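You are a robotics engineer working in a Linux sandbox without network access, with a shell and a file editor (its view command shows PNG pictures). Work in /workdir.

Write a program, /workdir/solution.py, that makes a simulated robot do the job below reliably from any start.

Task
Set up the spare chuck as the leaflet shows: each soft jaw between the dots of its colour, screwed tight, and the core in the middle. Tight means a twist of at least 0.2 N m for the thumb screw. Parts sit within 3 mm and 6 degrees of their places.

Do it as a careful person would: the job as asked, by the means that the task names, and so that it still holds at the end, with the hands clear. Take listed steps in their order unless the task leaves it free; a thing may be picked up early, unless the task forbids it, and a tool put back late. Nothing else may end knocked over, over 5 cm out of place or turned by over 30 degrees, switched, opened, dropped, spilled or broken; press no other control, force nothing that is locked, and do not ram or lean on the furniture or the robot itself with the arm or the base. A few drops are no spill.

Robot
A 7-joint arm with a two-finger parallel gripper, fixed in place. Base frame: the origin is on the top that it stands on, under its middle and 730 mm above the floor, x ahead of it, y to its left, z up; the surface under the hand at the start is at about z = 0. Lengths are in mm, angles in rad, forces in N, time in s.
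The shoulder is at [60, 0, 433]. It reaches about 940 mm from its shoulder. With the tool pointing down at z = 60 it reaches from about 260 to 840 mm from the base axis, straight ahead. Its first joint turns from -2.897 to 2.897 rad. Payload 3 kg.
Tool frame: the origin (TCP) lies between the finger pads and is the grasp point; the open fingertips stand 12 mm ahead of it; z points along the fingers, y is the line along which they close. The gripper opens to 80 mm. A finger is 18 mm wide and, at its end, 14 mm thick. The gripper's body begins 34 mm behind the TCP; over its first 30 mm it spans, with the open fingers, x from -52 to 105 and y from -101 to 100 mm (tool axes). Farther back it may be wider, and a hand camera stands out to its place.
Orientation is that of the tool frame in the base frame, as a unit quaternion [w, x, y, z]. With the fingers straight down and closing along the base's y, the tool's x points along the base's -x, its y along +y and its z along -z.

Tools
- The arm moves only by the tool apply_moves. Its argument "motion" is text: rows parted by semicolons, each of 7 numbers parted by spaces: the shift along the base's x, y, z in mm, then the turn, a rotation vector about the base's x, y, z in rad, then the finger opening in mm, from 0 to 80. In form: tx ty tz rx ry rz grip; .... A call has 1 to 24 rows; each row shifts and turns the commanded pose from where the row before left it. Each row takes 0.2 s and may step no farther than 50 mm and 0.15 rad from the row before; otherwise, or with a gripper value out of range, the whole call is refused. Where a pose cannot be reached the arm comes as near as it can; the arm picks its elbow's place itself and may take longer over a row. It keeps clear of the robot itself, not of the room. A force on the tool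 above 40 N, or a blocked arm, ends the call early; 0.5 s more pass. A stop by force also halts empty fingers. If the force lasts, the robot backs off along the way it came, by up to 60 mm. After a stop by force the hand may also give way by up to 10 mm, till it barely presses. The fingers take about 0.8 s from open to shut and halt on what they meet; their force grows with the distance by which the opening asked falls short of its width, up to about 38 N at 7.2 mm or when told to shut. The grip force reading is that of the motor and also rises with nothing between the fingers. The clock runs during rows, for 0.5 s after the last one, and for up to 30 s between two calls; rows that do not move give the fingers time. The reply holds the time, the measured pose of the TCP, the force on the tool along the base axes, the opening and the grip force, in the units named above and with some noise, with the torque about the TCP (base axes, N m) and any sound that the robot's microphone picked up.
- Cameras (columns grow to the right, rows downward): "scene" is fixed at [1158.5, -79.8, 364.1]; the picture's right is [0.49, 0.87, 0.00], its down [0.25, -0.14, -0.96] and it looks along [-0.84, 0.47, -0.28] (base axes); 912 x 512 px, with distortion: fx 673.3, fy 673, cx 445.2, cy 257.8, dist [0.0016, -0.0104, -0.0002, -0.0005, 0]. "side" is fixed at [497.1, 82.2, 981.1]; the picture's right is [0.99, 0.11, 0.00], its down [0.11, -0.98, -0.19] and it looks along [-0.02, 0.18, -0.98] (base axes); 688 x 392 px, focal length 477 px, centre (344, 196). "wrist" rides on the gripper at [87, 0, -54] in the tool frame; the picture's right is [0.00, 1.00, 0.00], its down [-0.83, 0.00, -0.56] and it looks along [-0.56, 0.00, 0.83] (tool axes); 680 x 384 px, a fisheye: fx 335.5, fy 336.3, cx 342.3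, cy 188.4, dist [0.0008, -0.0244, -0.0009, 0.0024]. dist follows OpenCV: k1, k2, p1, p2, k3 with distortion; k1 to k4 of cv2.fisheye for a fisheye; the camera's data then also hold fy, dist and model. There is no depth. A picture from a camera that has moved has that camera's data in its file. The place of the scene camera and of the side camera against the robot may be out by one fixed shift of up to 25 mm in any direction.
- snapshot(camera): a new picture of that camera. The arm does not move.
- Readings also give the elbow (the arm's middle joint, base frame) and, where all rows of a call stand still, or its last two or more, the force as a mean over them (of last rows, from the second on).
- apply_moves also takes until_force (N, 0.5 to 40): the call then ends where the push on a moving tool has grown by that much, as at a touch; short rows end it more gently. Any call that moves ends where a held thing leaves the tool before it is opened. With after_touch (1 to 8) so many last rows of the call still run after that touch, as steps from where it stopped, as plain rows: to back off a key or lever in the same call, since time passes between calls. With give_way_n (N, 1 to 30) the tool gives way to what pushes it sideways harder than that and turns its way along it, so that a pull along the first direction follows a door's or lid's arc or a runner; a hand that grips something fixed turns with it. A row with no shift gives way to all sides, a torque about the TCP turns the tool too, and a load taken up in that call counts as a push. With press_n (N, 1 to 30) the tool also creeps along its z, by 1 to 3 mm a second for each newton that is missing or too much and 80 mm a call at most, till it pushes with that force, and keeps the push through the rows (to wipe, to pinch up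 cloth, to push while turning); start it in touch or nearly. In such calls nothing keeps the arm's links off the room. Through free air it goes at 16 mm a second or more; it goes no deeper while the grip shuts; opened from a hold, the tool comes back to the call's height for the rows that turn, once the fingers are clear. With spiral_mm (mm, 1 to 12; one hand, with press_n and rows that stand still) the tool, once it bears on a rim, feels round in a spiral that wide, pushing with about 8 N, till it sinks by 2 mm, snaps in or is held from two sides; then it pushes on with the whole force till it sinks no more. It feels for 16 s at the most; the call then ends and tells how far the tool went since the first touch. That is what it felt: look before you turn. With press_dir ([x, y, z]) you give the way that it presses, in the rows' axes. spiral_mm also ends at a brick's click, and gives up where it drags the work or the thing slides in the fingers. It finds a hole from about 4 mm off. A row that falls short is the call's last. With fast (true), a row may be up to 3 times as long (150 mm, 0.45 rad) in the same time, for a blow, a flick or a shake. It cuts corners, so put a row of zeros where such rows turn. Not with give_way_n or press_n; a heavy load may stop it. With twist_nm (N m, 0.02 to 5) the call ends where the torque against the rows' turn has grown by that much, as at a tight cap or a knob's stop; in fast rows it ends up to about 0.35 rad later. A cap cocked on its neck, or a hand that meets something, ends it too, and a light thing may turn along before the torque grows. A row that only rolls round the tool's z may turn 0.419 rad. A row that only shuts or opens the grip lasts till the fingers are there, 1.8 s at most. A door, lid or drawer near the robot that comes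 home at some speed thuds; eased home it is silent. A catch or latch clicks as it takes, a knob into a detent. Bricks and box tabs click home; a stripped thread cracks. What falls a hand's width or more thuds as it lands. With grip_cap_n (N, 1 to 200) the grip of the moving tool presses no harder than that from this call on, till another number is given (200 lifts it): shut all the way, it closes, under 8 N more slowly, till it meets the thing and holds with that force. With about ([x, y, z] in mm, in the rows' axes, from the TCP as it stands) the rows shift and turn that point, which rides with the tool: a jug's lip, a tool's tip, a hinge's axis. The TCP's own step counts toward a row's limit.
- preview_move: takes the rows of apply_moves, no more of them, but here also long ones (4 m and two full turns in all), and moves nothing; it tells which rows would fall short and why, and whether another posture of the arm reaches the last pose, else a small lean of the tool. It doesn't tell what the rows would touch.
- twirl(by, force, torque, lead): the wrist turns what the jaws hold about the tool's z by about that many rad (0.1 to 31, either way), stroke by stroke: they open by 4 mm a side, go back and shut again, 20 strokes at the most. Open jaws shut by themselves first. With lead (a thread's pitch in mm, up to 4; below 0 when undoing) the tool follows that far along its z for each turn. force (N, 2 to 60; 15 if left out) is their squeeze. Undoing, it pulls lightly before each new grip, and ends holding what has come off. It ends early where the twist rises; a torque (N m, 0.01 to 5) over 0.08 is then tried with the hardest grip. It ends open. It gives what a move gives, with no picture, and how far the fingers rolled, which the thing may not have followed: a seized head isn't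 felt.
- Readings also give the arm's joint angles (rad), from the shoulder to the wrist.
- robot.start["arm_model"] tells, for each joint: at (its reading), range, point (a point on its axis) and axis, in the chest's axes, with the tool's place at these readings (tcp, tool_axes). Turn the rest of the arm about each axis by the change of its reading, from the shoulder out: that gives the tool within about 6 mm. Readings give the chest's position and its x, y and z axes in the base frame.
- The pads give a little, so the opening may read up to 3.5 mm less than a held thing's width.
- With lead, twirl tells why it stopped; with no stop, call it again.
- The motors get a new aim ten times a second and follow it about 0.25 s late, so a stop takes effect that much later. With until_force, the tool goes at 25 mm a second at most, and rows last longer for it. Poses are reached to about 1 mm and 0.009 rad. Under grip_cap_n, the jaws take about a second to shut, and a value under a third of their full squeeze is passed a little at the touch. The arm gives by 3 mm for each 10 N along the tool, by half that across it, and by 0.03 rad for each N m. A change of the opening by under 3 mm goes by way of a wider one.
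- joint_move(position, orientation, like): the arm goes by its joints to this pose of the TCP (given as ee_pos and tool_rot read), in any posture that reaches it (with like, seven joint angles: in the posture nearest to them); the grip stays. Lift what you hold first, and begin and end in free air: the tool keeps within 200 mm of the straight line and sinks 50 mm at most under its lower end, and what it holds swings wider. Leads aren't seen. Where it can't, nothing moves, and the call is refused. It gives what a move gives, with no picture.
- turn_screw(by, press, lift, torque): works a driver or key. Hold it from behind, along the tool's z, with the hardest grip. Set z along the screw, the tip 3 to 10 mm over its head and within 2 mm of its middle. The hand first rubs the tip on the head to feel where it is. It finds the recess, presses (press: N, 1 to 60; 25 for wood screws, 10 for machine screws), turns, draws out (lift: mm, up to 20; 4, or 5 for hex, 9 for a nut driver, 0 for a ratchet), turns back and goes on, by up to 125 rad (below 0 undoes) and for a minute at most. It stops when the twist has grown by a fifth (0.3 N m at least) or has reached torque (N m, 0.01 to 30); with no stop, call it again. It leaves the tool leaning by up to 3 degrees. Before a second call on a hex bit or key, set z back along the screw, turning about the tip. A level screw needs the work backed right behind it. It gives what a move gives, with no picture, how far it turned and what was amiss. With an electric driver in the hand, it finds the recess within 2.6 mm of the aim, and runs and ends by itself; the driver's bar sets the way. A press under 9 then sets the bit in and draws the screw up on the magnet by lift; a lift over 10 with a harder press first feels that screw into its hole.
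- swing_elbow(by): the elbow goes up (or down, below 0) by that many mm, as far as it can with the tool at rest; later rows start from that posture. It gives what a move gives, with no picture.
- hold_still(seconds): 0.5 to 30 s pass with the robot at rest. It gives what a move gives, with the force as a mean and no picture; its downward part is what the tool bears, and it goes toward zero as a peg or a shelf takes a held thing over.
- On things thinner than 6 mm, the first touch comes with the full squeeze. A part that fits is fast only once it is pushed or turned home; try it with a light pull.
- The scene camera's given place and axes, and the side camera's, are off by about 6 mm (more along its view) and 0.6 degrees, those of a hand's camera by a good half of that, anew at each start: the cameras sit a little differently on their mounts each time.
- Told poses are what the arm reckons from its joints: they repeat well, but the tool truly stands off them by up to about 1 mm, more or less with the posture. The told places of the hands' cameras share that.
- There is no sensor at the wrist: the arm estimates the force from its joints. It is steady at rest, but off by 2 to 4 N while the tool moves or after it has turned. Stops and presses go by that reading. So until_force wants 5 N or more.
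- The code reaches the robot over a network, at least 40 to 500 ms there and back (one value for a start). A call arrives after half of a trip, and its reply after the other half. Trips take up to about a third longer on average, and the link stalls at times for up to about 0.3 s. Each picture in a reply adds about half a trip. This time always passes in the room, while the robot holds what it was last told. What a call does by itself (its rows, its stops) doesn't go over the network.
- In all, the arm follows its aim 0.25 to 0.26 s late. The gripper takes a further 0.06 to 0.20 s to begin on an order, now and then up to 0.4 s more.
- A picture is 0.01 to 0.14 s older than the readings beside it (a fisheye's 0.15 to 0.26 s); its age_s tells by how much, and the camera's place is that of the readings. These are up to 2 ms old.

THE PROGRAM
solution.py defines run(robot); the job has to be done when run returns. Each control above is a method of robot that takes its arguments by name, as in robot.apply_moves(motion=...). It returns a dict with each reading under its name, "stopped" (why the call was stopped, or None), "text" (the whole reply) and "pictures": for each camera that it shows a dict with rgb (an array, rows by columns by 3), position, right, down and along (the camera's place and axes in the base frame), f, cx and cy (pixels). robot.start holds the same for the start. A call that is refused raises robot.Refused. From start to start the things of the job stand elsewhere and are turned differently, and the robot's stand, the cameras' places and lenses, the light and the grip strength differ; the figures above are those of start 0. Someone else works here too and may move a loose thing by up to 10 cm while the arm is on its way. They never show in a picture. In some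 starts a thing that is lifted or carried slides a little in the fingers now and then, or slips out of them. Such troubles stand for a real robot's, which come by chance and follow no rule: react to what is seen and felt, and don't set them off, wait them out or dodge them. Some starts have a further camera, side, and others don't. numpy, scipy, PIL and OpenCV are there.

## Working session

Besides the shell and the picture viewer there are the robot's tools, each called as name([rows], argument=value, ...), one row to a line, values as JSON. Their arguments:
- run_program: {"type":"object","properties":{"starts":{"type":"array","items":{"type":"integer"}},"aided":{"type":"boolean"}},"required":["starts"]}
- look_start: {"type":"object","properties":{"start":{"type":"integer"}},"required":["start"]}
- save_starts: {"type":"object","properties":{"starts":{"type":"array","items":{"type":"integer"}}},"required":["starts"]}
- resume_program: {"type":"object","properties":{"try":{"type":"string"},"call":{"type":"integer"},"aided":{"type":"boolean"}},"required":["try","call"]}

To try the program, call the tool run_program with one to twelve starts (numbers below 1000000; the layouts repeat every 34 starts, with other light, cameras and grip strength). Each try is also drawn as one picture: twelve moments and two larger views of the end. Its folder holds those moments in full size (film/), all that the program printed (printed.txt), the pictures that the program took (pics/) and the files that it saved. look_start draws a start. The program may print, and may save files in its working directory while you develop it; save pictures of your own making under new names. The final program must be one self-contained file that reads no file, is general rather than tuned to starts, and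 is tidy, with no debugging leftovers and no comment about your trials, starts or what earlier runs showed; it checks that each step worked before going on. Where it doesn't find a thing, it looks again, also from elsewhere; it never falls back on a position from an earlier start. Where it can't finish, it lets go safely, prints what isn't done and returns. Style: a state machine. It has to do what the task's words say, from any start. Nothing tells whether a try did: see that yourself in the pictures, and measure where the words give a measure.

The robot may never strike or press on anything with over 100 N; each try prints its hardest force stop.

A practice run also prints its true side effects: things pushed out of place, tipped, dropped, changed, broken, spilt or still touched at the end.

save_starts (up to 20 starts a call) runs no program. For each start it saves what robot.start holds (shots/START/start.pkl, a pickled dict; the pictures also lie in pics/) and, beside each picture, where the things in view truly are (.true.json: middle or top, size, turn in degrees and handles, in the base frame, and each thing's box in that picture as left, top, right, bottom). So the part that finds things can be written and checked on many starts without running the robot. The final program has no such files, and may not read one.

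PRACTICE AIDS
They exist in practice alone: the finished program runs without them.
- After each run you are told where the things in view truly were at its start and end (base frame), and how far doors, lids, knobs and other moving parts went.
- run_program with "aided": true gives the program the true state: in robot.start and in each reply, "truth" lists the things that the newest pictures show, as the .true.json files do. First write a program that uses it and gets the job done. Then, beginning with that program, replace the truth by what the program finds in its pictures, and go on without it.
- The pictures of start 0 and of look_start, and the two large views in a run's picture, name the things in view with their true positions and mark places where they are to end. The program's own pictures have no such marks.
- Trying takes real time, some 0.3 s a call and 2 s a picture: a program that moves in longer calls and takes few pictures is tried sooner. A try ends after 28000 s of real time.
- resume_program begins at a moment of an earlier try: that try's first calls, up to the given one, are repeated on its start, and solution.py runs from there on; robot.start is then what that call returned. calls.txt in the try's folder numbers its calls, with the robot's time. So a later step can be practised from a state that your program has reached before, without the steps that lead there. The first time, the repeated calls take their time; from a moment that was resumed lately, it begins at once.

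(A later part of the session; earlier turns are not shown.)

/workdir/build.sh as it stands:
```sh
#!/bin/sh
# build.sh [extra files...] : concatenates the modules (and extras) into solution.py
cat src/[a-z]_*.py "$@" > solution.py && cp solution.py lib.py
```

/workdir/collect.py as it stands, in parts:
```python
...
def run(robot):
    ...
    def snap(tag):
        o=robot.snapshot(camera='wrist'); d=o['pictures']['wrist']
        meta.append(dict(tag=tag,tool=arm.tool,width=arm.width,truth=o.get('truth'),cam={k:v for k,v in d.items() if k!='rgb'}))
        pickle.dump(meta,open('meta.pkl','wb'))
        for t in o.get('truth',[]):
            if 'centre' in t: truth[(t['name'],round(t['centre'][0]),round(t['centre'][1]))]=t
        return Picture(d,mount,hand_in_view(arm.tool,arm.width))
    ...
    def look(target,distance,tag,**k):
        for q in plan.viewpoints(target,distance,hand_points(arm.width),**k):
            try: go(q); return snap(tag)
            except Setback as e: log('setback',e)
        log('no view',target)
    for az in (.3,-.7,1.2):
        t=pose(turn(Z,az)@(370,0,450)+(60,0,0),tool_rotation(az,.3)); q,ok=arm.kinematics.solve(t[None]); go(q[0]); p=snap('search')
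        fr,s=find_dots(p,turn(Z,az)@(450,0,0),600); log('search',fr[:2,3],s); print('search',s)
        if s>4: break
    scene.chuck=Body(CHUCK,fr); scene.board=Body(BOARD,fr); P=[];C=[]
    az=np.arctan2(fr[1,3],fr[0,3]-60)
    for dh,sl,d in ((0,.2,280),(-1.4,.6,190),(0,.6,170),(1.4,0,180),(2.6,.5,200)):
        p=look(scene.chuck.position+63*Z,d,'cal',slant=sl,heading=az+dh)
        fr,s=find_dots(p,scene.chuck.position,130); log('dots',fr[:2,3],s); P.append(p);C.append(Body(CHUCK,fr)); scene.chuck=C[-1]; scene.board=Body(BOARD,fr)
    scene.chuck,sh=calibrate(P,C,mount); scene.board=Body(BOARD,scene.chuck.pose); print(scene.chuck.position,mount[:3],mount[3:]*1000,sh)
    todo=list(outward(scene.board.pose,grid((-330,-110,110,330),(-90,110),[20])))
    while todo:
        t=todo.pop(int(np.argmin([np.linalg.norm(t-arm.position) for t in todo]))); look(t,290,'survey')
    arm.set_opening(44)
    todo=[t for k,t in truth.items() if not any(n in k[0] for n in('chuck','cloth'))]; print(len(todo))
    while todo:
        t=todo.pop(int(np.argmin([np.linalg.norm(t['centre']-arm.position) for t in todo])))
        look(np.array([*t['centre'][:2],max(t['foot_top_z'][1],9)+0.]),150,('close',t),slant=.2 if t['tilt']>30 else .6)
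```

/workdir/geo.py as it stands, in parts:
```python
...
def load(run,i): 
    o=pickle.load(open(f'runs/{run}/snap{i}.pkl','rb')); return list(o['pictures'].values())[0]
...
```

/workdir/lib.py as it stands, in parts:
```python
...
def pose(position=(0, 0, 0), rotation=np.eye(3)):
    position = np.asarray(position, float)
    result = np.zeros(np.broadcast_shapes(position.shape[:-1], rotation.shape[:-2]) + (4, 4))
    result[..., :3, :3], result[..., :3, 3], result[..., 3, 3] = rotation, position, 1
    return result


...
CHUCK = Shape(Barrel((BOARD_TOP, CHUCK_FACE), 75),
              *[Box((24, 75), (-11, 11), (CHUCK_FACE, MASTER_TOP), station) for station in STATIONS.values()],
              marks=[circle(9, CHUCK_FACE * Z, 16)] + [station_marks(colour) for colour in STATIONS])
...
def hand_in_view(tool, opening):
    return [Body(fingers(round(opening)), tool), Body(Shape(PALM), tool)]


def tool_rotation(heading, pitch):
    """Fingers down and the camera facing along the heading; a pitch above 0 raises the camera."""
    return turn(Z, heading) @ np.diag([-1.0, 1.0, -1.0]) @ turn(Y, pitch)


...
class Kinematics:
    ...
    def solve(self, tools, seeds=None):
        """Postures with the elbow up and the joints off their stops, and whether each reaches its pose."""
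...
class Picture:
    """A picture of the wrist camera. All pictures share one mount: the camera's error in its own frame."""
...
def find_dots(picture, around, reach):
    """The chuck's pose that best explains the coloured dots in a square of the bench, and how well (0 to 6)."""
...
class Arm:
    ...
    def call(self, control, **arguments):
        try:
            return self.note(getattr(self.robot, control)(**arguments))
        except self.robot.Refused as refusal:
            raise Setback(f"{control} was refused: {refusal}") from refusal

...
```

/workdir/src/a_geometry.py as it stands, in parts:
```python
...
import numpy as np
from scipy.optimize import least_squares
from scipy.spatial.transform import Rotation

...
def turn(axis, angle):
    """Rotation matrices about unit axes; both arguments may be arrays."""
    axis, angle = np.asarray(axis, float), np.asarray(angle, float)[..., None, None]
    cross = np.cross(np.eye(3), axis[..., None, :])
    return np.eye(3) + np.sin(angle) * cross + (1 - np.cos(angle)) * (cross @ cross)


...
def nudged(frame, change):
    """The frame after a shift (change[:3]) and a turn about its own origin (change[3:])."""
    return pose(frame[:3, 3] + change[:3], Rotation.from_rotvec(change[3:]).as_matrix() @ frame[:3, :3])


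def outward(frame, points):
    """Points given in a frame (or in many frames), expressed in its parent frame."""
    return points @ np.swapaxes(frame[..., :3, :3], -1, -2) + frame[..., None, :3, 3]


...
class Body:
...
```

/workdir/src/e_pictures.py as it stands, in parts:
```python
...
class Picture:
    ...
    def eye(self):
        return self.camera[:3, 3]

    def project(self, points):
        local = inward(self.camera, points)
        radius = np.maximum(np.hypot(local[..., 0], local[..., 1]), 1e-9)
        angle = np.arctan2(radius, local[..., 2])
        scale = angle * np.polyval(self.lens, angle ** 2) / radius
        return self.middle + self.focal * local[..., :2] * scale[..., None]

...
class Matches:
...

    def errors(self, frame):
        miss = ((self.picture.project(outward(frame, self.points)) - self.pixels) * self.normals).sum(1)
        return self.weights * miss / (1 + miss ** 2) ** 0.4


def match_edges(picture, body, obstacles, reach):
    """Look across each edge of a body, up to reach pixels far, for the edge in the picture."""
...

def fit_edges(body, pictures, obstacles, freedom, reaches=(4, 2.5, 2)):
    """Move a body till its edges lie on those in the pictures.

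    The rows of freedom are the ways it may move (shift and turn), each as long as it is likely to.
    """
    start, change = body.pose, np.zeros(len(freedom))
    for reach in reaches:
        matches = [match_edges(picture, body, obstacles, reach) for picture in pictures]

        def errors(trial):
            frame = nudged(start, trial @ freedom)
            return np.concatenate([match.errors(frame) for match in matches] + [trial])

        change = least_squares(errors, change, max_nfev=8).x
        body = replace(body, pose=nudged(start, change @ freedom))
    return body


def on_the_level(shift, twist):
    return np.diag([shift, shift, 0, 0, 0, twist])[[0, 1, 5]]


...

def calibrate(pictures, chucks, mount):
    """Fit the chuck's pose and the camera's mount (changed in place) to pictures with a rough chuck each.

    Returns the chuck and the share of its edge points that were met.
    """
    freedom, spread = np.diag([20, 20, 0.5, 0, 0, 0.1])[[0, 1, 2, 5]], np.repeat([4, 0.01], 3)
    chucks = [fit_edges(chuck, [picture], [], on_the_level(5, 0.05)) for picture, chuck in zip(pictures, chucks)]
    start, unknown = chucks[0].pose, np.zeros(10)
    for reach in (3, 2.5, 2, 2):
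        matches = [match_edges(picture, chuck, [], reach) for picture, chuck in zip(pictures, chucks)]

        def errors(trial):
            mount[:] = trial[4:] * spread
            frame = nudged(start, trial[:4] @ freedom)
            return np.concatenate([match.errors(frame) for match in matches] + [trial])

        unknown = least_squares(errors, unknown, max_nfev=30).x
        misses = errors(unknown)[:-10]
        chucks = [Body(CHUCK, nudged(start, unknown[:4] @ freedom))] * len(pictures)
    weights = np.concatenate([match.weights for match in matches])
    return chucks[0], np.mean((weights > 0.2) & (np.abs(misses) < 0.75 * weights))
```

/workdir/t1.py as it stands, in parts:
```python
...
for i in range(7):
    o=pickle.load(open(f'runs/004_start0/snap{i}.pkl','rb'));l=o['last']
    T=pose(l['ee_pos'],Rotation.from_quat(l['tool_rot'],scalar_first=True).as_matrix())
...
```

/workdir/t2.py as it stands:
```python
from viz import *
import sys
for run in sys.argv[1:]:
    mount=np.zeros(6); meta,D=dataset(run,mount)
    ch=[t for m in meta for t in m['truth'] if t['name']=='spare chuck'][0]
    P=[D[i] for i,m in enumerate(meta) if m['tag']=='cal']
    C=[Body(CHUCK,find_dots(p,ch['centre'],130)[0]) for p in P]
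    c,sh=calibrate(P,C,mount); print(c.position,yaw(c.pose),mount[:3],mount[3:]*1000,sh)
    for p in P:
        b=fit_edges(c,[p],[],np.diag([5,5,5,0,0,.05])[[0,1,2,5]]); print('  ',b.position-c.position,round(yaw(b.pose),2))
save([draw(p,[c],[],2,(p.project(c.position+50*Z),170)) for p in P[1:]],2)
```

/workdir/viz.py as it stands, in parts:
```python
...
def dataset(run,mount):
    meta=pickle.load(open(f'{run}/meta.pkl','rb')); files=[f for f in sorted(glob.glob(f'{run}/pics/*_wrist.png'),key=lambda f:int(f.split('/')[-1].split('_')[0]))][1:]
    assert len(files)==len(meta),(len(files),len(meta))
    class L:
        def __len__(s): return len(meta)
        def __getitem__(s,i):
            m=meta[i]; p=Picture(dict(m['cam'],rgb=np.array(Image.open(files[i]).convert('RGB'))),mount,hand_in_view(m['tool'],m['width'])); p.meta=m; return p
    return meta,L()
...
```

View /workdir/pics/m.png

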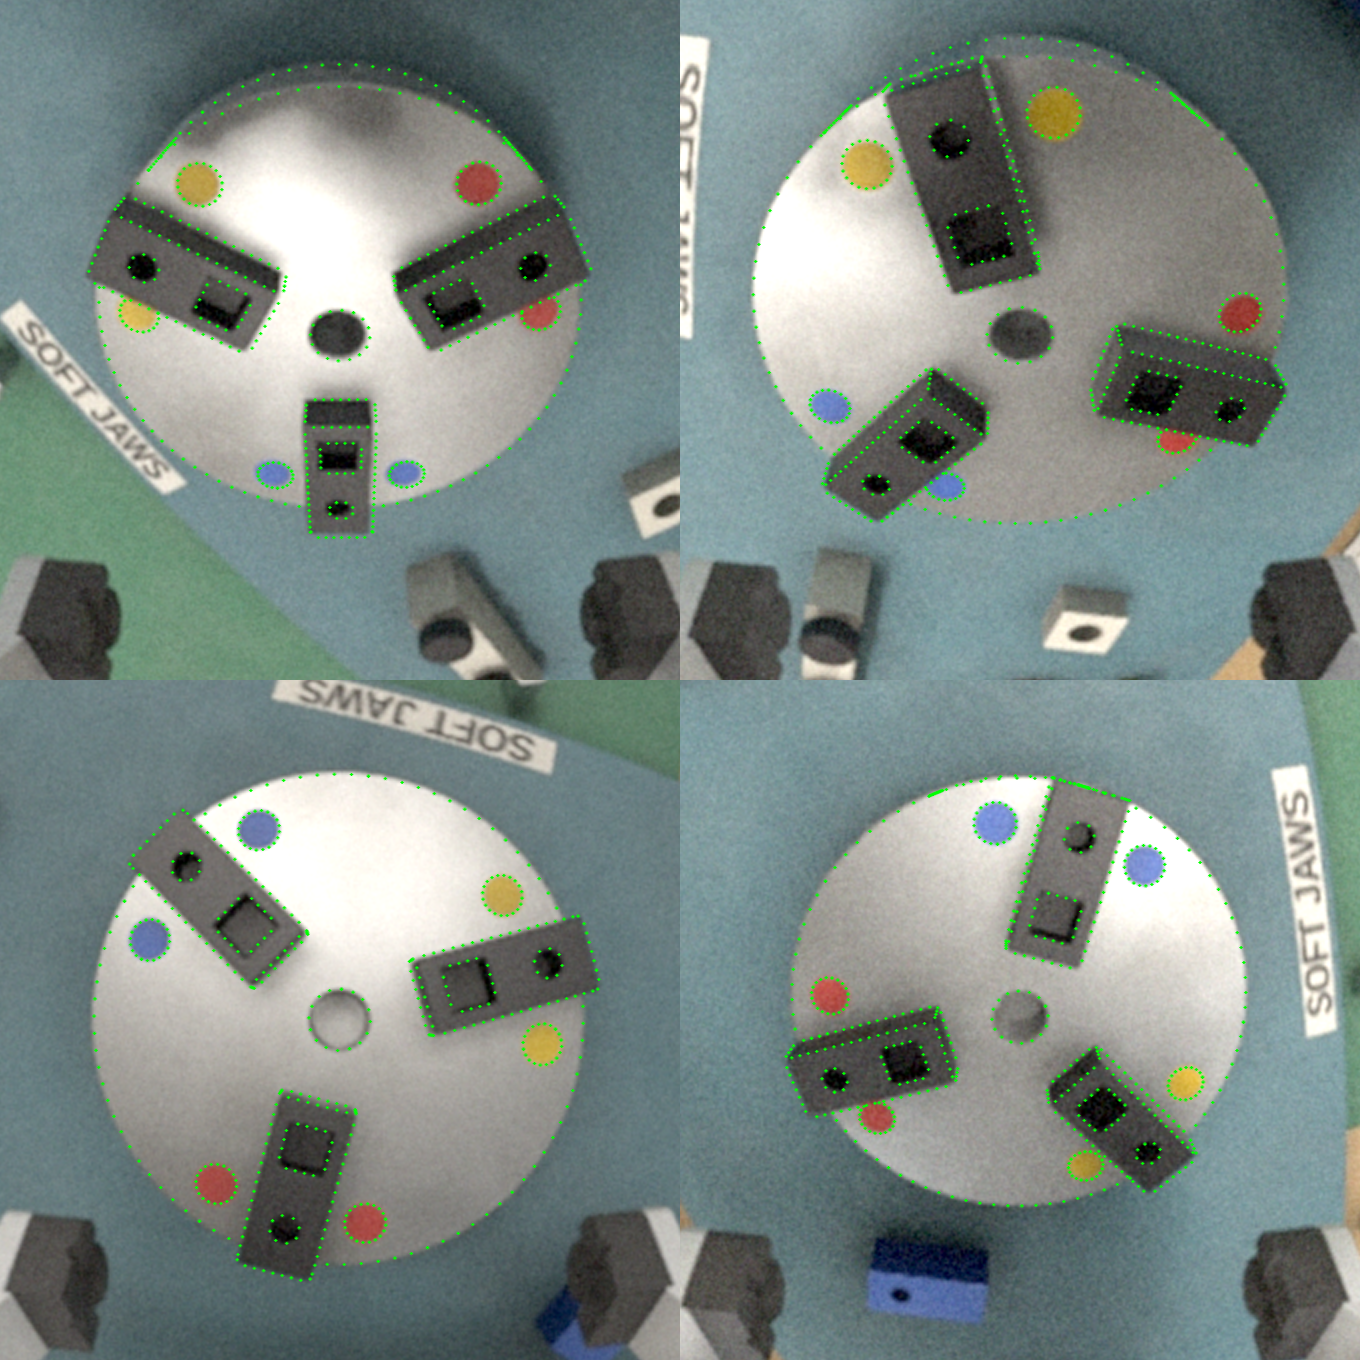

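```bash
cd /workdir && python3 - <<'E'
s=open('src/e_pictures.py').read()
s=s.replace("""    def errors(self, frame):
        miss = ((self.picture.project(outward(frame, self.points)) - self.pixels) * self.normals).sum(1)
        return self.weights * miss / (1 + miss ** 2) ** 0.4
""","""    def misses(self, frame):
        return ((self.picture.project(outward(frame, self.points)) - self.pixels) * self.normals).sum(1)
""")
old=s[s.index("def fit_edges"):s.index("def on_the_level")]
new='''def close_in(matches, frame_for, unknown, tolerance):
    """Robust Gauss-Newton steps on unknowns that are expected to lie within about 1 of zero."""
    def misses(trial):
        frame = frame_for(trial)
        return np.concatenate([match.misses(frame) for match in matches])

    trust, basis = np.concatenate([match.weights for match in matches]), np.eye(len(unknown))
    for _ in range(3):
        miss = misses(unknown)
        slopes = np.array([misses(unknown + 1e-3 * step) - miss for step in basis]) * 1e3
        weighted = slopes * trust / (1 + (miss / tolerance) ** 2)
        unknown = unknown - np.linalg.solve(weighted @ slopes.T + basis, weighted @ miss + unknown)
    return unknown


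def fit_edges(body, pictures, obstacles, freedom, reaches=(4, 2.5, 2)):
    """Move a body till its edges lie on those in the pictures.

    The rows of freedom are the ways it may move (shift and turn), each as long as it is likely to.
    """
    start, unknown = body.pose, np.zeros(len(freedom))

    def frame_for(trial):
        return nudged(start, trial @ freedom)

    for reach in reaches:
        matches = [match_edges(picture, body, obstacles, reach) for picture in pictures]
        unknown = close_in(matches, frame_for, unknown, 0.35 * reach)
        body = replace(body, pose=frame_for(unknown))
    return body


def share_met(body, pictures, obstacles):
    """The share of a body's visible edge points that lie on an edge in the pictures."""
    matches = [match_edges(picture, body, obstacles, 2.5) for picture in pictures]
    met = np.concatenate([(match.weights > 0.15) & (np.abs(match.misses(body.pose)) < 1) for match in matches])
    return met.sum() / (len(met) + 5)


'''
s=s.replace(old,new)
old=s[s.index("def calibrate"):]
new='''def calibrate(pictures, chucks, mount):
    """Fit the chuck's pose and the camera's mount (changed in place) to pictures with a rough chuck each."""
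    chucks = [fit_edges(chuck, [picture], [], on_the_level(5, 0.05)) for picture, chuck in zip(pictures, chucks)]
    start, unknown = chucks[0].pose, np.zeros(9)

    def frame_for(trial):
        mount[:] = trial[3:] * np.repeat([4, 0.01], 3)
        return nudged(start, trial[:3] @ on_the_level(20, 0.1))

    for reach, tolerance in ((4, 20), (4, 2), (3, 1), (2, 0.7), (2, 0.7)):
        matches = [match_edges(picture, chuck, [], reach) for picture, chuck in zip(pictures, chucks)]
        unknown = close_in(matches, frame_for, unknown, tolerance)
        chucks = [Body(CHUCK, frame_for(unknown))] * len(pictures)
    return chucks[0]


'''
s=s.replace(old,new)
open('src/e_pictures.py','w').write(s)
s=open('src/a_geometry.py').read().replace("from scipy.optimize import least_squares\n","");open('src/a_geometry.py','w').write(s)
s=open('collect.py').read()
s=s.replace("for dh,sl,d in ((0,.2,280),(-1.4,.6,190),(0,.6,170),(1.4,0,180),(2.6,.5,200)):","for dh,sl,d,side in ((0,.2,280,0),(-1.4,.6,170,70),(0,.6,150,0),(1.4,0,170,-90),(2.6,.4,200,90)):")
s=s.replace("look(scene.chuck.position+63*Z,d","look(scene.chuck.position+turn(Z,az+dh)@(0,side,63),d")
s=s.replace("scene.chuck,sh=calibrate(P,C,mount);","scene.chuck=calibrate(P,C,mount); sh=share_met(scene.chuck,P,[]);")
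open('collect.py','w').write(s)
s=open('t2.py').read().replace("c,sh=calibrate(P,C,mount);","c=calibrate(P,C,mount); sh=share_met(c,P,[]);");open('t2.py','w').write(s)
E
./build.sh collect.py; python3 t2.py runs/010_start15 runs/010_start0
```

```text
[470.15 290.41   0.  ] 0.8955281567041677 [-3.55 -2.84  1.97] [ -3.17   4.25 -19.15] 0.7994652406417112
   [ 0.07 -0.32  0.41] 0.92
   [ 0.06  0.51 -0.06] 0.92
   [-0.2  -0.39  0.24] 0.82
   [-0.03  0.24 -0.38] 0.79
   [-0.07 -0.16  0.09] 0.99
[469.81 290.37   0.  ] -0.8121500874504363 [ 0.15 -0.39 -1.05] [ 2.8   1.34 16.3 ] 0.6676852559205501
   [0.07 0.11 1.82] -0.69
   [-0.51 -0.59 -0.71] -1.07
   [ 0.48  0.15 -0.76] -0.92
   [-0.16  0.42  0.02] -0.83
   [ 0.33 -0.44 -0.31] -0.76
```

```bash
cd /workdir && cat > t3.py <<'E'
from viz import *
import sys
def own(p,c):
    p.mount[:]=0; ch=Body(CHUCK,find_dots(p,c.position,130)[0]); ch=fit_edges(ch,[p],[],on_the_level(5,.05)); u=np.zeros(6)
    def ff(t): p.mount[:]=t*np.repeat([8,.02],3); return c.pose
    for reach,tol in ((4,20),(4,2),(3,1),(2,.7),(2,.7)):
        u=close_in([match_edges(p,ch,[],reach)],ff,u,tol); ff(u); ch=c
    print('  ',p.mount[:3],p.mount[3:]*1000,round(share_met(c,[p],[]),2))
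c=Body(CHUCK,pose((470,290,0)))
mount=np.zeros(6)
for i in range(7):
    o=pickle.load(open(f'runs/004_start0/snap{i}.pkl','rb'));l=o['last']
    T=pose(l['ee_pos'],Rotation.from_quat(l['tool_rot'],scalar_first=True).as_matrix())
    own(Picture(o['pictures']['wrist'],mount,hand_in_view(T,80)),c)
for run in sys.argv[1:]:
    meta,D=dataset(run,mount); print(run)
    for i,m in enumerate(meta):
        if m['tag']=='cal': own(D[i],c)
E
python3 t3.py runs/010_start0 runs/010_start15; head -12 runs/010_start0/calls.txt
```

```text
   [-1.84 -3.22 -1.2 ] [-9.72  9.54  2.79] 0.85
   [-1.04 -2.4  -1.19] [-6.76  7.06  3.52] 0.82
   [-1.19 -3.08 -1.04] [-8.68  6.62  1.9 ] 0.78
   [-1.44 -3.02 -0.96] [-7.06  8.43  3.06] 0.89
   [-1.63 -2.13 -0.64] [-3.55  9.23  4.36] 0.89
   [-0.9  -2.74 -1.11] [-4.24  6.43  2.91] 0.86
   [ 0.03 -4.33 -1.41] [-13.74   2.21   4.16] 0.89
runs/010_start0
   [-1.56 -1.19  0.76] [1.74 5.42 4.81] 0.86
   [-1.57 -2.3  -0.92] [-10.24  13.03   1.01] 0.83
   [-1.87 -2.33 -1.36] [-8.34 10.25  2.7 ] 0.71
   [-1.69 -3.5  -0.82] [-8.73  9.92  1.78] 0.89
   [-1.77 -0.5  -1.17] [ 0.94 10.41  5.28] 0.84
runs/010_start15
   [-0.47 -1.51  2.2 ] [ 2.41 -6.12 -4.14] 0.89
   [-4.14 -3.58  2.23] [-8.19  2.13 -3.71] 0.88
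   [-2.96 -2.56  2.  ] [-0.81  0.23 -5.71] 0.79
   [-2.81 -3.5   1.57] [-3.1   1.91 -5.21] 0.91
   [-2.21 -2.67  2.05] [-1.97 -1.41 -3.04] 0.89
1 1.9 s joint_move
2 2.0 s snapshot
3 4.2 s joint_move
4 4.2 s snapshot
5 6.6 s joint_move
6 6.7 s snapshot
7 8.7 s joint_move
8 8.8 s snapshot
9 10.9 s joint_move
10 10.9 s snapshot
11 13.6 s joint_move
12 13.6 s snapshot
```

```bash
cd /workdir && python3 - <<'E'
s=open('src/e_pictures.py').read()
s=s.replace("""    trust, basis = np.concatenate([match.weights for match in matches]), np.eye(len(unknown))
""","""    trust = np.concatenate([match.weights * min(1, 25 / (match.weights.sum() + 1)) for match in matches])
    basis = np.eye(len(unknown))
""")
s=s.replace("np.repeat([4, 0.01], 3)","np.repeat([3, 0.004], 3)")
open('src/e_pictures.py','w').write(s)
s=open('collect.py').read()
s=s.replace("        fr,s=find_dots(p,scene.chuck.position,130);","        if side==-90: arm.call('hold_still',seconds=.5); snap('again')\n        fr,s=find_dots(p,scene.chuck.position,130);")
open('collect.py','w').write(s)
E
./build.sh collect.py; python3 t2.py runs/010_start15 runs/010_start0
```

```text
[470.17 290.43   0.  ] -0.16740761431984624 [-3.06 -2.59  1.84] [-1.66  1.53 -1.14] 0.7899770466717674
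   [ 0.04 -0.69  0.42] -0.13
   [-0.    0.61 -0.05] -0.17
   [-0.16 -0.25  0.15] -0.21
   [-0.04  0.28 -0.27] -0.23
   [-0.07 -0.25  0.19] -0.08
[469.76 290.37   0.  ] 0.023504602813031947 [ 0.37 -0.69 -0.81] [1.54 0.72 0.74] 0.6489483747609943
   [0.18 0.24 1.5 ] 0.2
   [-0.42 -0.67 -0.81] -0.16
   [ 0.58  0.2  -0.99] -0.09
   [-0.18  0.32 -0.21] 0.07
   [ 0.37 -0.43 -0.58] 0.1
```

run_program(starts=[1,2,4,9,11,13,19,20,22,26,29,33], aided=true)

```text
start 1: the program ran to its end; ended at 78 s after 53 calls; force stops 0; side effects: none; picture: runs/011_start1/film.png
truly, at the start (base frame, mm): depth stop middle [426.0, 118.0, 28.0], turned 133.0 degrees; tenon block middle [414.0, 333.0, 19.0], turned 81.0 degrees; red soft jaw middle [348.0, 665.0, 20.0], turned 0.0 degrees; tenon block middle [297.0, 542.0, 19.0], turned -24.0 degrees; yellow soft jaw middle [348.0, 730.0, 20.0], turned 0.0 degrees; tenon block middle [380.0, 772.0, 19.0], turned 94.0 degrees; blue soft jaw middle [331.0, 601.0, 20.0], turned -147.0 degrees; round mould core middle [370.0, 160.0, 35.0], turned -90.0 degrees; thumb screw middle [250.0, 260.0, 33.0], turned -90.0 degrees; thumb screw middle [266.0, 193.0, 33.0], turned -81.0 degrees; thumb screw middle [250.0, 130.0, 33.0], turned -90.0 degrees; spare chuck middle [290.0, 430.0, 35.0], turned -90.0 degrees; chuck kit board middle [320.0, 430.0, 21.0], turned -90.0 degrees
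truly, at the end (base frame, mm): depth stop middle [426.0, 118.0, 28.0], turned 133.0 degrees; tenon block middle [414.0, 333.0, 19.0], turned 81.0 degrees; red soft jaw middle [348.0, 665.0, 20.0], turned 0.0 degrees; tenon block middle [297.0, 542.0, 19.0], turned -24.0 degrees; yellow soft jaw middle [348.0, 730.0, 20.0], turned 0.0 degrees; tenon block middle [380.0, 772.0, 19.0], turned 94.0 degrees; blue soft jaw middle [331.0, 601.0, 20.0], turned -147.0 degrees; round mould core middle [370.0, 160.0, 35.0], turned -90.0 degrees; thumb screw middle [250.0, 260.0, 33.0], turned -90.0 degrees; thumb screw middle [266.0, 193.0, 33.0], turned -81.0 degrees; thumb screw middle [250.0, 130.0, 33.0], turned -90.0 degrees; lens cloth middle [393.0, -112.0, 20.0], its own corners [[483.0, -82.0, 1.0], [399.0, -130.0, 1.0], [257.0, -124.0, 1.0], [382.0, -77.0, 31.0]], 16% lying open; chuck kit board middle [320.0, 430.0, 21.0], turned -90.0 degrees; spare chuck middle [290.0, 430.0, 35.0], turned -90.0 degrees; chuck leaflet middle [592.0, 475.0, 133.0], turned -90.0 degrees
search 5.7775507
[291.73 430.06   0.  ] [ 1.12  4.52 -0.51] [-1.56  1.59  0.44] 0.8015695067264574
11

start 2: the program ran to its end; ended at 62 s after 53 calls; force stops 0; side effects: none; picture: runs/011_start2/film.png
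truly, at the start (base frame, mm): depth stop middle [274.0, -458.0, 28.0], turned -27.0 degrees; tenon block middle [729.0, -373.0, 19.0], turned 179.0 degrees; red soft jaw middle [615.0, -348.0, 20.0], turned -90.0 degrees; tenon block middle [666.0, -296.0, 19.0], turned -49.0 degrees; yellow soft jaw middle [680.0, -348.0, 20.0], turned -90.0 degrees; tenon block middle [714.0, -340.0, 19.0], turned 162.0 degrees; blue soft jaw middle [536.0, -333.0, 20.0], turned -57.0 degrees; round mould core middle [110.0, -370.0, 35.0], turned 180.0 degrees; thumb screw middle [210.0, -250.0, 33.0], turned -180.0 degrees; thumb screw middle [159.0, -267.0, 33.0], turned 81.0 degrees; thumb screw middle [80.0, -250.0, 33.0], turned -180.0 degrees
truly, at the end (base frame, mm): depth stop middle [274.0, -458.0, 28.0], turned -27.0 degrees; tenon block middle [729.0, -373.0, 19.0], turned 179.0 degrees; red soft jaw middle [615.0, -348.0, 20.0], turned -90.0 degrees; tenon block middle [666.0, -296.0, 19.0], turned -49.0 degrees; yellow soft jaw middle [680.0, -348.0, 20.0], turned -90.0 degrees; tenon block middle [714.0, -340.0, 19.0], turned 162.0 degrees; blue soft jaw middle [536.0, -333.0, 20.0], turned -57.0 degrees; round mould core middle [110.0, -370.0, 35.0], turned 180.0 degrees; thumb screw middle [210.0, -250.0, 33.0], turned -180.0 degrees; thumb screw middle [159.0, -267.0, 33.0], turned 81.0 degrees; thumb screw middle [80.0, -250.0, 33.0], turned -180.0 degrees; spare chuck middle [380.0, -290.0, 35.0], turned 180.0 degrees; chuck kit board middle [380.0, -320.0, 21.0], turned 180.0 degrees; chuck leaflet middle [380.0, -593.0, 133.0], turned 180.0 degrees
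search 5.792382
[ 380.   -289.19    0.  ] [ 3.04 -0.15  2.95] [2.39 2.03 5.92] 0.7763883780801766
11

start 4: the program ran to its end; ended at 61 s after 55 calls; force stops 0; side effects: none; picture: runs/011_start4/film.png
truly, at the start (base frame, mm): depth stop middle [798.0, 389.0, 28.0], turned 108.0 degrees; tenon block middle [373.0, 354.0, 19.0], turned -65.0 degrees; red soft jaw middle [235.0, 348.0, 20.0], turned 90.0 degrees; tenon block middle [489.0, 416.0, 19.0], turned 53.0 degrees; yellow soft jaw middle [99.0, 332.0, 20.0], turned 143.0 degrees; tenon block middle [73.0, 227.0, 19.0], turned -169.0 degrees; blue soft jaw middle [295.0, 335.0, 20.0], turned 31.0 degrees; round mould core middle [740.0, 370.0, 35.0], turned 0.0 degrees; thumb screw middle [640.0, 250.0, 33.0], turned 0.0 degrees; thumb screw middle [705.0, 250.0, 33.0], turned 0.0 degrees; thumb screw middle [770.0, 250.0, 33.0], turned 0.0 degrees; spare chuck middle [470.0, 290.0, 35.0], turned 0.0 degrees; chuck kit board middle [470.0, 320.0, 21.0], turned 0.0 degrees
truly, at the end (base frame, mm): depth stop middle [798.0, 389.0, 28.0], turned 108.0 degrees; tenon block middle [373.0, 354.0, 19.0], turned -65.0 degrees; red soft jaw middle [235.0, 348.0, 20.0], turned 90.0 degrees; tenon block middle [489.0, 416.0, 19.0], turned 53.0 degrees; yellow soft jaw middle [99.0, 332.0, 20.0], turned 143.0 degrees; tenon block middle [73.0, 227.0, 19.0], turned -169.0 degrees; blue soft jaw middle [295.0, 335.0, 20.0], turned 31.0 degrees; round mould core middle [740.0, 370.0, 35.0], turned 0.0 degrees; thumb screw middle [640.0, 250.0, 33.0], turned 0.0 degrees; thumb screw middle [705.0, 250.0, 33.0], turned 0.0 degrees; thumb screw middle [770.0, 250.0, 33.0],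 turned 0.0 degrees; spare chuck middle [470.0, 290.0, 35.0], turned 0.0 degrees; chuck kit board middle [470.0, 320.0, 21.0], turned 0.0 degrees
search 5.8422413
[469.73 289.56   0.  ] [-4.49  0.67  1.37] [-5.38 -3.12  0.11] 0.7675953079178885
11

start 9: the program ran to its end; ended at 73 s after 55 calls; force stops 0; side effects: none; picture: runs/011_start9/film.png
truly, at the start (base frame, mm): depth stop middle [560.0, 446.0, 28.0], turned -178.0 degrees; tenon block middle [230.0, 139.0, 6.0], turned 139.0 degrees; red soft jaw middle [235.0, 348.0, 20.0], turned 90.0 degrees; tenon block middle [303.0, 444.0, 19.0], turned -64.0 degrees; yellow soft jaw middle [76.0, 360.0, 20.0], turned -91.0 degrees; tenon block middle [273.0, 263.0, 19.0], turned 115.0 degrees; blue soft jaw middle [318.0, 336.0, 20.0], turned -39.0 degrees; round mould core middle [740.0, 370.0, 35.0], turned 0.0 degrees; thumb screw middle [640.0, 250.0, 33.0], turned 0.0 degrees; thumb screw middle [705.0, 250.0, 33.0], turned 0.0 degrees; thumb screw middle [770.0, 250.0, 33.0], turned 0.0 degrees; spare chuck middle [470.0, 290.0, 35.0], turned 0.0 degrees; chuck kit board middle [470.0, 320.0, 21.0], turned 0.0 degrees
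truly, at the end (base frame, mm): depth stop middle [560.0, 446.0, 28.0], turned -178.0 degrees; tenon block middle [230.0, 139.0, 6.0], turned 139.0 degrees; red soft jaw middle [235.0, 348.0, 20.0], turned 90.0 degrees; tenon block middle [303.0, 444.0, 19.0], turned -64.0 degrees; yellow soft jaw middle [76.0, 360.0, 20.0], turned -91.0 degrees; tenon block middle [273.0, 263.0, 19.0], turned 115.0 degrees; blue soft jaw middle [318.0, 336.0, 20.0], turned -39.0 degrees; round mould core middle [740.0, 370.0, 35.0], turned 0.0 degrees; thumb screw middle [640.0, 250.0, 33.0], turned 0.0 degrees; thumb screw middle [705.0, 250.0, 33.0], turned 0.0 degrees; thumb screw middle [770.0, 250.0, 33.0], turned 0.0 degrees; spare chuck middle [470.0, 290.0, 35.0], turned 0.0 degrees; chuck kit board middle [470.0, 320.0, 21.0], turned 0.0 degrees
search 5.8537846
[471.04 290.36   0.  ] [-4.4  -3.68 -3.76] [-1.88  1.8  -1.32] 0.831373989713446
11

start 11: the program ran to its end; ended at 72 s after 53 calls; force stops 0; side effects: none; picture: runs/011_start11/film.png
truly, at the start (base frame, mm): depth stop middle [602.0, 192.0, 28.0], turned 114.0 degrees; tenon block middle [113.0, 289.0, 19.0], turned 156.0 degrees; red soft jaw middle [235.0, 348.0, 20.0], turned 90.0 degrees; tenon block middle [413.0, 185.0, 19.0], turned -82.0 degrees; yellow soft jaw middle [79.0, 350.0, 20.0], turned 30.0 degrees; tenon block middle [323.0, 272.0, 19.0], turned 26.0 degrees; blue soft jaw middle [293.0, 339.0, 20.0], turned -8.0 degrees; round mould core middle [746.0, 357.0, 35.0], turned -55.0 degrees; thumb screw middle [640.0, 250.0, 33.0], turned 0.0 degrees; thumb screw middle [705.0, 250.0, 33.0], turned 0.0 degrees; thumb screw middle [765.0, 231.0, 33.0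], turned -101.0 degrees; spare chuck middle [470.0, 290.0, 35.0], turned 0.0 degrees; chuck kit board middle [470.0, 320.0, 21.0], turned 0.0 degrees; chuck leaflet middle [470.0, 593.0, 133.0], turned 0.0 degrees
truly, at the end (base frame, mm): depth stop middle [602.0, 192.0, 28.0], turned 114.0 degrees; tenon block middle [113.0, 289.0, 19.0], turned 156.0 degrees; red soft jaw middle [235.0, 348.0, 20.0], turned 90.0 degrees; tenon block middle [413.0, 185.0, 19.0], turned -82.0 degrees; yellow soft jaw middle [79.0, 350.0, 20.0], turned 30.0 degrees; tenon block middle [323.0, 272.0, 19.0], turned 26.0 degrees; blue soft jaw middle [293.0, 339.0, 20.0], turned -8.0 degrees; round mould core middle [746.0, 357.0, 35.0], turned -55.0 degrees; thumb screw middle [640.0, 250.0, 33.0], turned 0.0 degrees; thumb screw middle [705.0, 250.0, 33.0], turned 0.0 degrees; thumb screw middle [765.0, 231.0, 33.0], turned -101.0 degrees; spare chuck middle [470.0, 290.0, 35.0], turned 0.0 degrees; chuck kit board middle [470.0, 320.0, 21.0], turned 0.0 degrees
search 5.8989697
[468.68 288.99   0.  ] [-2.29  1.75 -0.59] [-1.99  0.47  3.03] 0.8001474926253688
11

start 13: the program ran to its end; ended at 88 s after 61 calls; force stops 0; side effects: none; picture: runs/011_start13/film.png
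truly, at the start (base frame, mm): depth stop middle [687.0, 464.0, 28.0], turned -121.0 degrees; tenon block middle [311.0, 141.0, 11.0], turned 92.0 degrees; red soft jaw middle [235.0, 348.0, 20.0], turned 90.0 degrees; tenon block middle [90.0, 256.0, 19.0], turned 69.0 degrees; yellow soft jaw middle [133.0, 330.0, 20.0], turned 58.0 degrees; tenon block middle [199.0, 216.0, 19.0], turned -152.0 degrees; blue soft jaw middle [300.0, 348.0, 20.0], turned 90.0 degrees; round mould core middle [740.0, 370.0, 35.0], turned 0.0 degrees; thumb screw middle [640.0, 250.0, 33.0], turned 0.0 degrees; thumb screw middle [705.0, 250.0, 33.0], turned 0.0 degrees; thumb screw middle [850.0, 226.0, 32.0], turned 89.0 degrees; spare chuck middle [470.0, 290.0, 35.0], turned 0.0 degrees; chuck kit board middle [470.0, 320.0, 21.0], turned 0.0 degrees
truly, at the end (base frame, mm): depth stop middle [687.0, 464.0, 28.0], turned -121.0 degrees; tenon block middle [311.0, 141.0, 11.0], turned 92.0 degrees; red soft jaw middle [235.0, 348.0, 20.0], turned 90.0 degrees; tenon block middle [90.0, 256.0, 19.0], turned 69.0 degrees; yellow soft jaw middle [133.0, 330.0, 20.0], turned 58.0 degrees; tenon block middle [199.0, 216.0, 19.0], turned -152.0 degrees; blue soft jaw middle [300.0, 348.0, 20.0], turned 90.0 degrees; round mould core middle [740.0, 370.0, 35.0], turned 0.0 degrees; thumb screw middle [640.0, 250.0, 33.0], turned 0.0 degrees; thumb screw middle [705.0, 250.0, 33.0], turned 0.0 degrees; thumb screw middle [850.0, 226.0, 32.0], turned 89.0 degrees; spare chuck middle [470.0, 290.0, 35.0], turned 0.0 degrees; chuck kit board middle [470.0, 320.0, 21.0], turned 0.0 degrees
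search 5.800164
[469.95 289.61   0.  ] [-0.09  3.37  0.71] [-3.27  2.5  -3.15] 0.7382198952879581
11

start 19: the program ran to its end; ended at 66 s after 55 calls; force stops 0; side effects: none; picture: runs/011_start19/film.png
truly, at the start (base frame, mm): depth stop middle [336.0, -131.0, 28.0], turned -52.0 degrees; tenon block middle [449.0, 186.0, 19.0], turned -79.0 degrees; red soft jaw middle [633.0, 144.0, 20.0], turned -57.0 degrees; tenon block middle [492.0, -86.0, 19.0], turned -67.0 degrees; yellow soft jaw middle [748.0, 251.0, 20.0], turned 175.0 degrees; tenon block middle [578.0, -13.0, 19.0], turned -74.0 degrees; blue soft jaw middle [582.0, 103.0, 20.0], turned 118.0 degrees; round mould core middle [304.0, -219.0, 35.0], turned -135.0 degrees; thumb screw middle [290.0, -64.0, 33.0], turned -135.0 degrees; thumb screw middle [244.0, -110.0, 33.0], turned -135.0 degrees; thumb screw middle [198.0, -156.0, 33.0], turned -135.0 degrees; spare chuck middle [438.0, 28.0, 35.0], turned -135.0 degrees; chuck kit board middle [460.0, 7.0, 21.0], turned -135.0 degrees
truly, at the end (base frame, mm): depth stop middle [336.0, -131.0, 28.0], turned -52.0 degrees; tenon block middle [449.0, 186.0, 19.0], turned -79.0 degrees; red soft jaw middle [633.0, 144.0, 20.0], turned -57.0 degrees; tenon block middle [492.0, -86.0, 19.0], turned -67.0 degrees; yellow soft jaw middle [748.0, 251.0, 20.0], turned 175.0 degrees; tenon block middle [578.0, -13.0, 19.0], turned -74.0 degrees; blue soft jaw middle [582.0, 103.0, 20.0], turned 118.0 degrees; round mould core middle [304.0, -219.0, 35.0], turned -135.0 degrees; thumb screw middle [290.0, -64.0, 33.0], turned -135.0 degrees; thumb screw middle [244.0, -110.0, 33.0], turned -135.0 degrees;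 thumb screw middle [198.0, -156.0, 33.0], turned -135.0 degrees; spare chuck middle [438.0, 28.0, 35.0], turned -135.0 degrees; chuck kit board middle [460.0, 7.0, 21.0], turned -135.0 degrees; chuck leaflet middle [652.0, -186.0, 133.0], turned -135.0 degrees
search 5.8086724
[438.45  27.75   0.  ] [ 2.84  3.89 -6.45] [ 5.05  4.01 -8.91] 0.7245053272450532
11

start 20: the program ran to its end; ended at 61 s after 59 calls; force stops 0; side effects: none; picture: runs/011_start20/film.png
truly, at the start (base frame, mm): depth stop middle [691.0, 14.0, 12.0], turned 180.0 degrees; tenon block middle [543.0, 361.0, 19.0], turned -89.0 degrees; red soft jaw middle [335.0, 248.0, 20.0], turned 90.0 degrees; tenon block middle [217.0, 86.0, 19.0], turned 156.0 degrees; yellow soft jaw middle [259.0, 265.0, 20.0], turned 170.0 degrees; tenon block middle [419.0, 40.0, 6.0], turned -178.0 degrees; blue soft jaw middle [416.0, 250.0, 20.0], turned 75.0 degrees; round mould core middle [827.0, 272.0, 35.0], turned 72.0 degrees; thumb screw middle [740.0, 150.0, 33.0], turned 0.0 degrees; thumb screw middle [805.0, 150.0, 33.0], turned 0.0 degrees; thumb screw middle [857.0, 167.0, 33.0], turned -67.0 degrees
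truly, at the end (base frame, mm): depth stop middle [691.0, 14.0, 12.0], turned 180.0 degrees; tenon block middle [543.0, 361.0, 19.0], turned -89.0 degrees; red soft jaw middle [335.0, 248.0, 20.0], turned 90.0 degrees; tenon block middle [217.0, 86.0, 19.0], turned 156.0 degrees; yellow soft jaw middle [259.0, 265.0, 20.0], turned 170.0 degrees; tenon block middle [419.0, 40.0, 6.0], turned -178.0 degrees; blue soft jaw middle [416.0, 250.0, 20.0], turned 75.0 degrees; round mould core middle [827.0, 272.0, 35.0], turned 72.0 degrees; thumb screw middle [740.0, 150.0, 33.0], turned 0.0 degrees; thumb screw middle [805.0, 150.0, 33.0], turned 0.0 degrees; thumb screw middle [857.0, 167.0, 33.0], turned -67.0 degrees; spare chuck middle [570.0, 190.0, 35.0], turned 0.0 degrees; chuck kit board middle [570.0, 220.0, 21.0], turned 0.0 degrees
search 5.7958183
[570.93 189.22   0.  ] [ 1.88  4.13 -1.27] [-1.76  4.71 -1.21] 0.8308099924299773
11

start 22: the program ran to its end; ended at 64 s after 59 calls; force stops 0; side effects: none; picture: runs/011_start22/film.png
truly, at the start (base frame, mm): depth stop middle [771.0, 236.0, 28.0], turned 165.0 degrees; tenon block middle [265.0, -21.0, 19.0], turned 170.0 degrees; red soft jaw middle [335.0, 148.0, 20.0], turned 90.0 degrees; tenon block middle [473.0, 66.0, 19.0], turned 119.0 degrees; yellow soft jaw middle [281.0, 135.0, 20.0], turned 138.0 degrees; tenon block middle [363.0, 259.0, 19.0], turned -119.0 degrees; blue soft jaw middle [423.0, 137.0, 20.0], turned 24.0 degrees; round mould core middle [827.0, 161.0, 35.0], turned 132.0 degrees; thumb screw middle [740.0, 50.0, 33.0], turned 0.0 degrees; thumb screw middle [795.0, -84.0, 9.0], turned -7.0 degrees; thumb screw middle [870.0, 50.0,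 33.0], turned 0.0 degrees; spare chuck middle [570.0, 90.0, 35.0], turned 0.0 degrees; chuck kit board middle [570.0, 120.0, 21.0], turned 0.0 degrees
truly, at the end (base frame, mm): depth stop middle [771.0, 236.0, 28.0], turned 165.0 degrees; tenon block middle [265.0, -21.0, 19.0], turned 170.0 degrees; red soft jaw middle [335.0, 148.0, 20.0], turned 90.0 degrees; tenon block middle [473.0, 66.0, 19.0], turned 119.0 degrees; yellow soft jaw middle [281.0, 135.0, 20.0], turned 138.0 degrees; tenon block middle [363.0, 259.0, 19.0], turned -119.0 degrees; blue soft jaw middle [423.0, 137.0, 20.0], turned 24.0 degrees; round mould core middle [827.0, 161.0, 35.0], turned 132.0 degrees; thumb screw middle [740.0, 50.0, 33.0], turned 0.0 degrees; thumb screw middle [795.0, -84.0, 9.0], turned -7.0 degrees; thumb screw middle [870.0, 50.0, 33.0], turned 0.0 degrees; spare chuck middle [570.0, 90.0, 35.0], turned 0.0 degrees; chuck kit board middle [570.0, 120.0, 21.0], turned 0.0 degrees
search 5.655978
[570.71  89.55   0.  ] [ 4.11  2.49 -1.92] [ 1.51  5.12 -5.57] 0.7852167182662538
11

start 26: the program ran to its end; ended at 79 s after 59 calls; force stops 0; side effects: none; picture: runs/011_start26/film.png
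truly, at the start (base frame, mm): depth stop middle [774.0, 455.0, 28.0], turned -59.0 degrees; tenon block middle [574.0, 181.0, 19.0], turned 48.0 degrees; red soft jaw middle [241.0, 359.0, 20.0], turned 91.0 degrees; tenon block middle [400.0, 150.0, 11.0], turned -3.0 degrees; yellow soft jaw middle [170.0, 348.0, 20.0], turned 90.0 degrees; tenon block middle [184.0, 141.0, 11.0], turned 54.0 degrees; blue soft jaw middle [300.0, 348.0, 20.0], turned 90.0 degrees; round mould core middle [732.0, 389.0, 35.0], turned 134.0 degrees; thumb screw middle [640.0, 250.0, 33.0], turned 0.0 degrees; thumb screw middle [705.0, 250.0, 33.0], turned 0.0 degrees; thumb screw middle [764.0, 267.0, 33.0], turned -27.0 degrees; spare chuck middle [470.0, 290.0, 35.0], turned 0.0 degrees; chuck kit board middle [470.0, 320.0, 21.0], turned 0.0 degrees
truly, at the end (base frame, mm): depth stop middle [774.0, 455.0, 28.0], turned -59.0 degrees; tenon block middle [574.0, 181.0, 19.0], turned 48.0 degrees; red soft jaw middle [241.0, 359.0, 20.0], turned 91.0 degrees; tenon block middle [400.0, 150.0, 11.0], turned -3.0 degrees; yellow soft jaw middle [170.0, 348.0, 20.0], turned 90.0 degrees; tenon block middle [154.0, 84.0, 11.0], turned 51.0 degrees; blue soft jaw middle [300.0, 348.0, 20.0], turned 90.0 degrees; round mould core middle [732.0, 389.0, 35.0], turned 134.0 degrees; thumb screw middle [640.0, 250.0, 33.0], turned 0.0 degrees; thumb screw middle [705.0, 250.0, 33.0], turned 0.0 degrees; thumb screw middle [764.0, 267.0, 33.0], turned -27.0 degrees; lens cloth middle [1012.0, 393.0, 20.0], its own corners [[982.0, 482.0, 1.0], [1030.0, 399.0, 1.0], [1024.0, 256.0, 1.0], [977.0, 382.0, 31.0]], 16% lying open; chuck leaflet middle [470.0, 593.0, 133.0], turned 0.0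 degrees; chuck kit board middle [470.0, 320.0, 21.0], turned 0.0 degrees; spare chuck middle [470.0, 290.0, 35.0], turned 0.0 degrees
search 5.8400955
[470.56 289.52   0.  ] [-3.79  2.34 -6.14] [ 3.57  1.32 -2.15] 0.812824314306894
11

start 29: the program ran to its end; ended at 74 s after 57 calls; force stops 0; side effects: none; picture: runs/011_start29/film.png
truly, at the start (base frame, mm): depth stop middle [653.0, 337.0, 28.0], turned 123.0 degrees; tenon block middle [151.0, 208.0, 19.0], turned 112.0 degrees; red soft jaw middle [235.0, 348.0, 20.0], turned 90.0 degrees; tenon block middle [357.0, 467.0, 19.0], turned -18.0 degrees; yellow soft jaw middle [85.0, 357.0, 20.0], turned -129.0 degrees; tenon block middle [253.0, 449.0, 19.0], turned 66.0 degrees; blue soft jaw middle [330.0, 338.0, 20.0], turned -62.0 degrees; round mould core middle [740.0, 370.0, 35.0], turned 0.0 degrees; thumb screw middle [640.0, 250.0, 33.0], turned 0.0 degrees; thumb screw middle [705.0, 250.0, 33.0], turned 0.0 degrees; thumb screw middle [776.0, 268.0, 33.0], turned 60.0 degrees; spare chuck middle [470.0, 290.0, 35.0], turned 0.0 degrees; chuck kit board middle [470.0, 320.0, 21.0], turned 0.0 degrees
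truly, at the end (base frame, mm): depth stop middle [653.0, 337.0, 28.0], turned 123.0 degrees; tenon block middle [151.0, 208.0, 19.0], turned 112.0 degrees; red soft jaw middle [235.0, 348.0, 20.0], turned 90.0 degrees; tenon block middle [357.0, 467.0, 19.0], turned -18.0 degrees; yellow soft jaw middle [85.0, 357.0, 20.0], turned -129.0 degrees; tenon block middle [253.0, 449.0, 19.0], turned 66.0 degrees; blue soft jaw middle [330.0, 338.0, 20.0], turned -62.0 degrees; round mould core middle [740.0, 370.0, 35.0], turned 0.0 degrees; thumb screw middle [640.0, 250.0, 33.0], turned 0.0 degrees; thumb screw middle [705.0, 250.0, 33.0], turned 0.0 degrees; thumb screw middle [776.0, 268.0, 33.0], turned 60.0 degrees; spare chuck middle [470.0, 290.0, 35.0], turned 0.0 degrees; chuck kit board middle [470.0, 320.0, 21.0], turned 0.0 degrees
search 5.847945
[469.44 289.54   0.  ] [ 0.48 -0.66 -2.91] [ 0.66 -1.92  2.73] 0.8232678769914783
11

start 33: the program ran to its end; ended at 60 s after 55 calls; force stops 0; side effects: none; picture: runs/011_start33/film.png
truly, at the start (base frame, mm): depth stop middle [713.0, 102.0, 28.0], turned 128.0 degrees; tenon block middle [383.0, 306.0, 19.0], turned 159.0 degrees; red soft jaw middle [335.0, 248.0, 20.0], turned 90.0 degrees; tenon block middle [377.0, 333.0, 19.0], turned 87.0 degrees; yellow soft jaw middle [250.0, 233.0, 20.0], turned -21.0 degrees; tenon block middle [442.0, 235.0, 19.0], turned 121.0 degrees; blue soft jaw middle [400.0, 248.0, 20.0], turned 90.0 degrees; round mould core middle [840.0, 270.0, 35.0], turned 0.0 degrees; thumb screw middle [657.0, 148.0, 32.0], turned -79.0 degrees; thumb screw middle [805.0, 150.0, 33.0], turned 0.0 degrees; thumb screw middle [870.0, 150.0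, 33.0], turned 0.0 degrees; spare chuck middle [570.0, 190.0, 35.0], turned 0.0 degrees
truly, at the end (base frame, mm): depth stop middle [713.0, 102.0, 28.0], turned 128.0 degrees; tenon block middle [383.0, 306.0, 19.0], turned 159.0 degrees; red soft jaw middle [335.0, 248.0, 20.0], turned 90.0 degrees; tenon block middle [377.0, 333.0, 19.0], turned 87.0 degrees; yellow soft jaw middle [250.0, 233.0, 20.0], turned -21.0 degrees; tenon block middle [442.0, 235.0, 19.0], turned 121.0 degrees; blue soft jaw middle [400.0, 248.0, 20.0], turned 90.0 degrees; round mould core middle [840.0, 270.0, 35.0], turned 0.0 degrees; thumb screw middle [657.0, 148.0, 32.0], turned -79.0 degrees; thumb screw middle [805.0, 150.0, 33.0], turned 0.0 degrees; thumb screw middle [870.0, 150.0, 33.0], turned 0.0 degrees; chuck kit board middle [570.0, 220.0, 21.0], turned 0.0 degrees; spare chuck middle [570.0, 190.0, 35.0], turned 0.0 degrees; lens cloth middle [1112.0, 293.0, 20.0], its own corners [[1082.0, 382.0, 1.0], [1130.0, 299.0, 1.0], [1124.0, 156.0, 1.0], [1077.0, 282.0, 31.0]], 16% lying open; chuck leaflet middle [570.0, 492.0, 133.0], turned 0.0 degrees
search 5.814332
[570.54 189.18   0.  ] [ 0.5   0.33 -1.38] [-1.49  2.86  3.  ] 0.8530399104811638
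11
```

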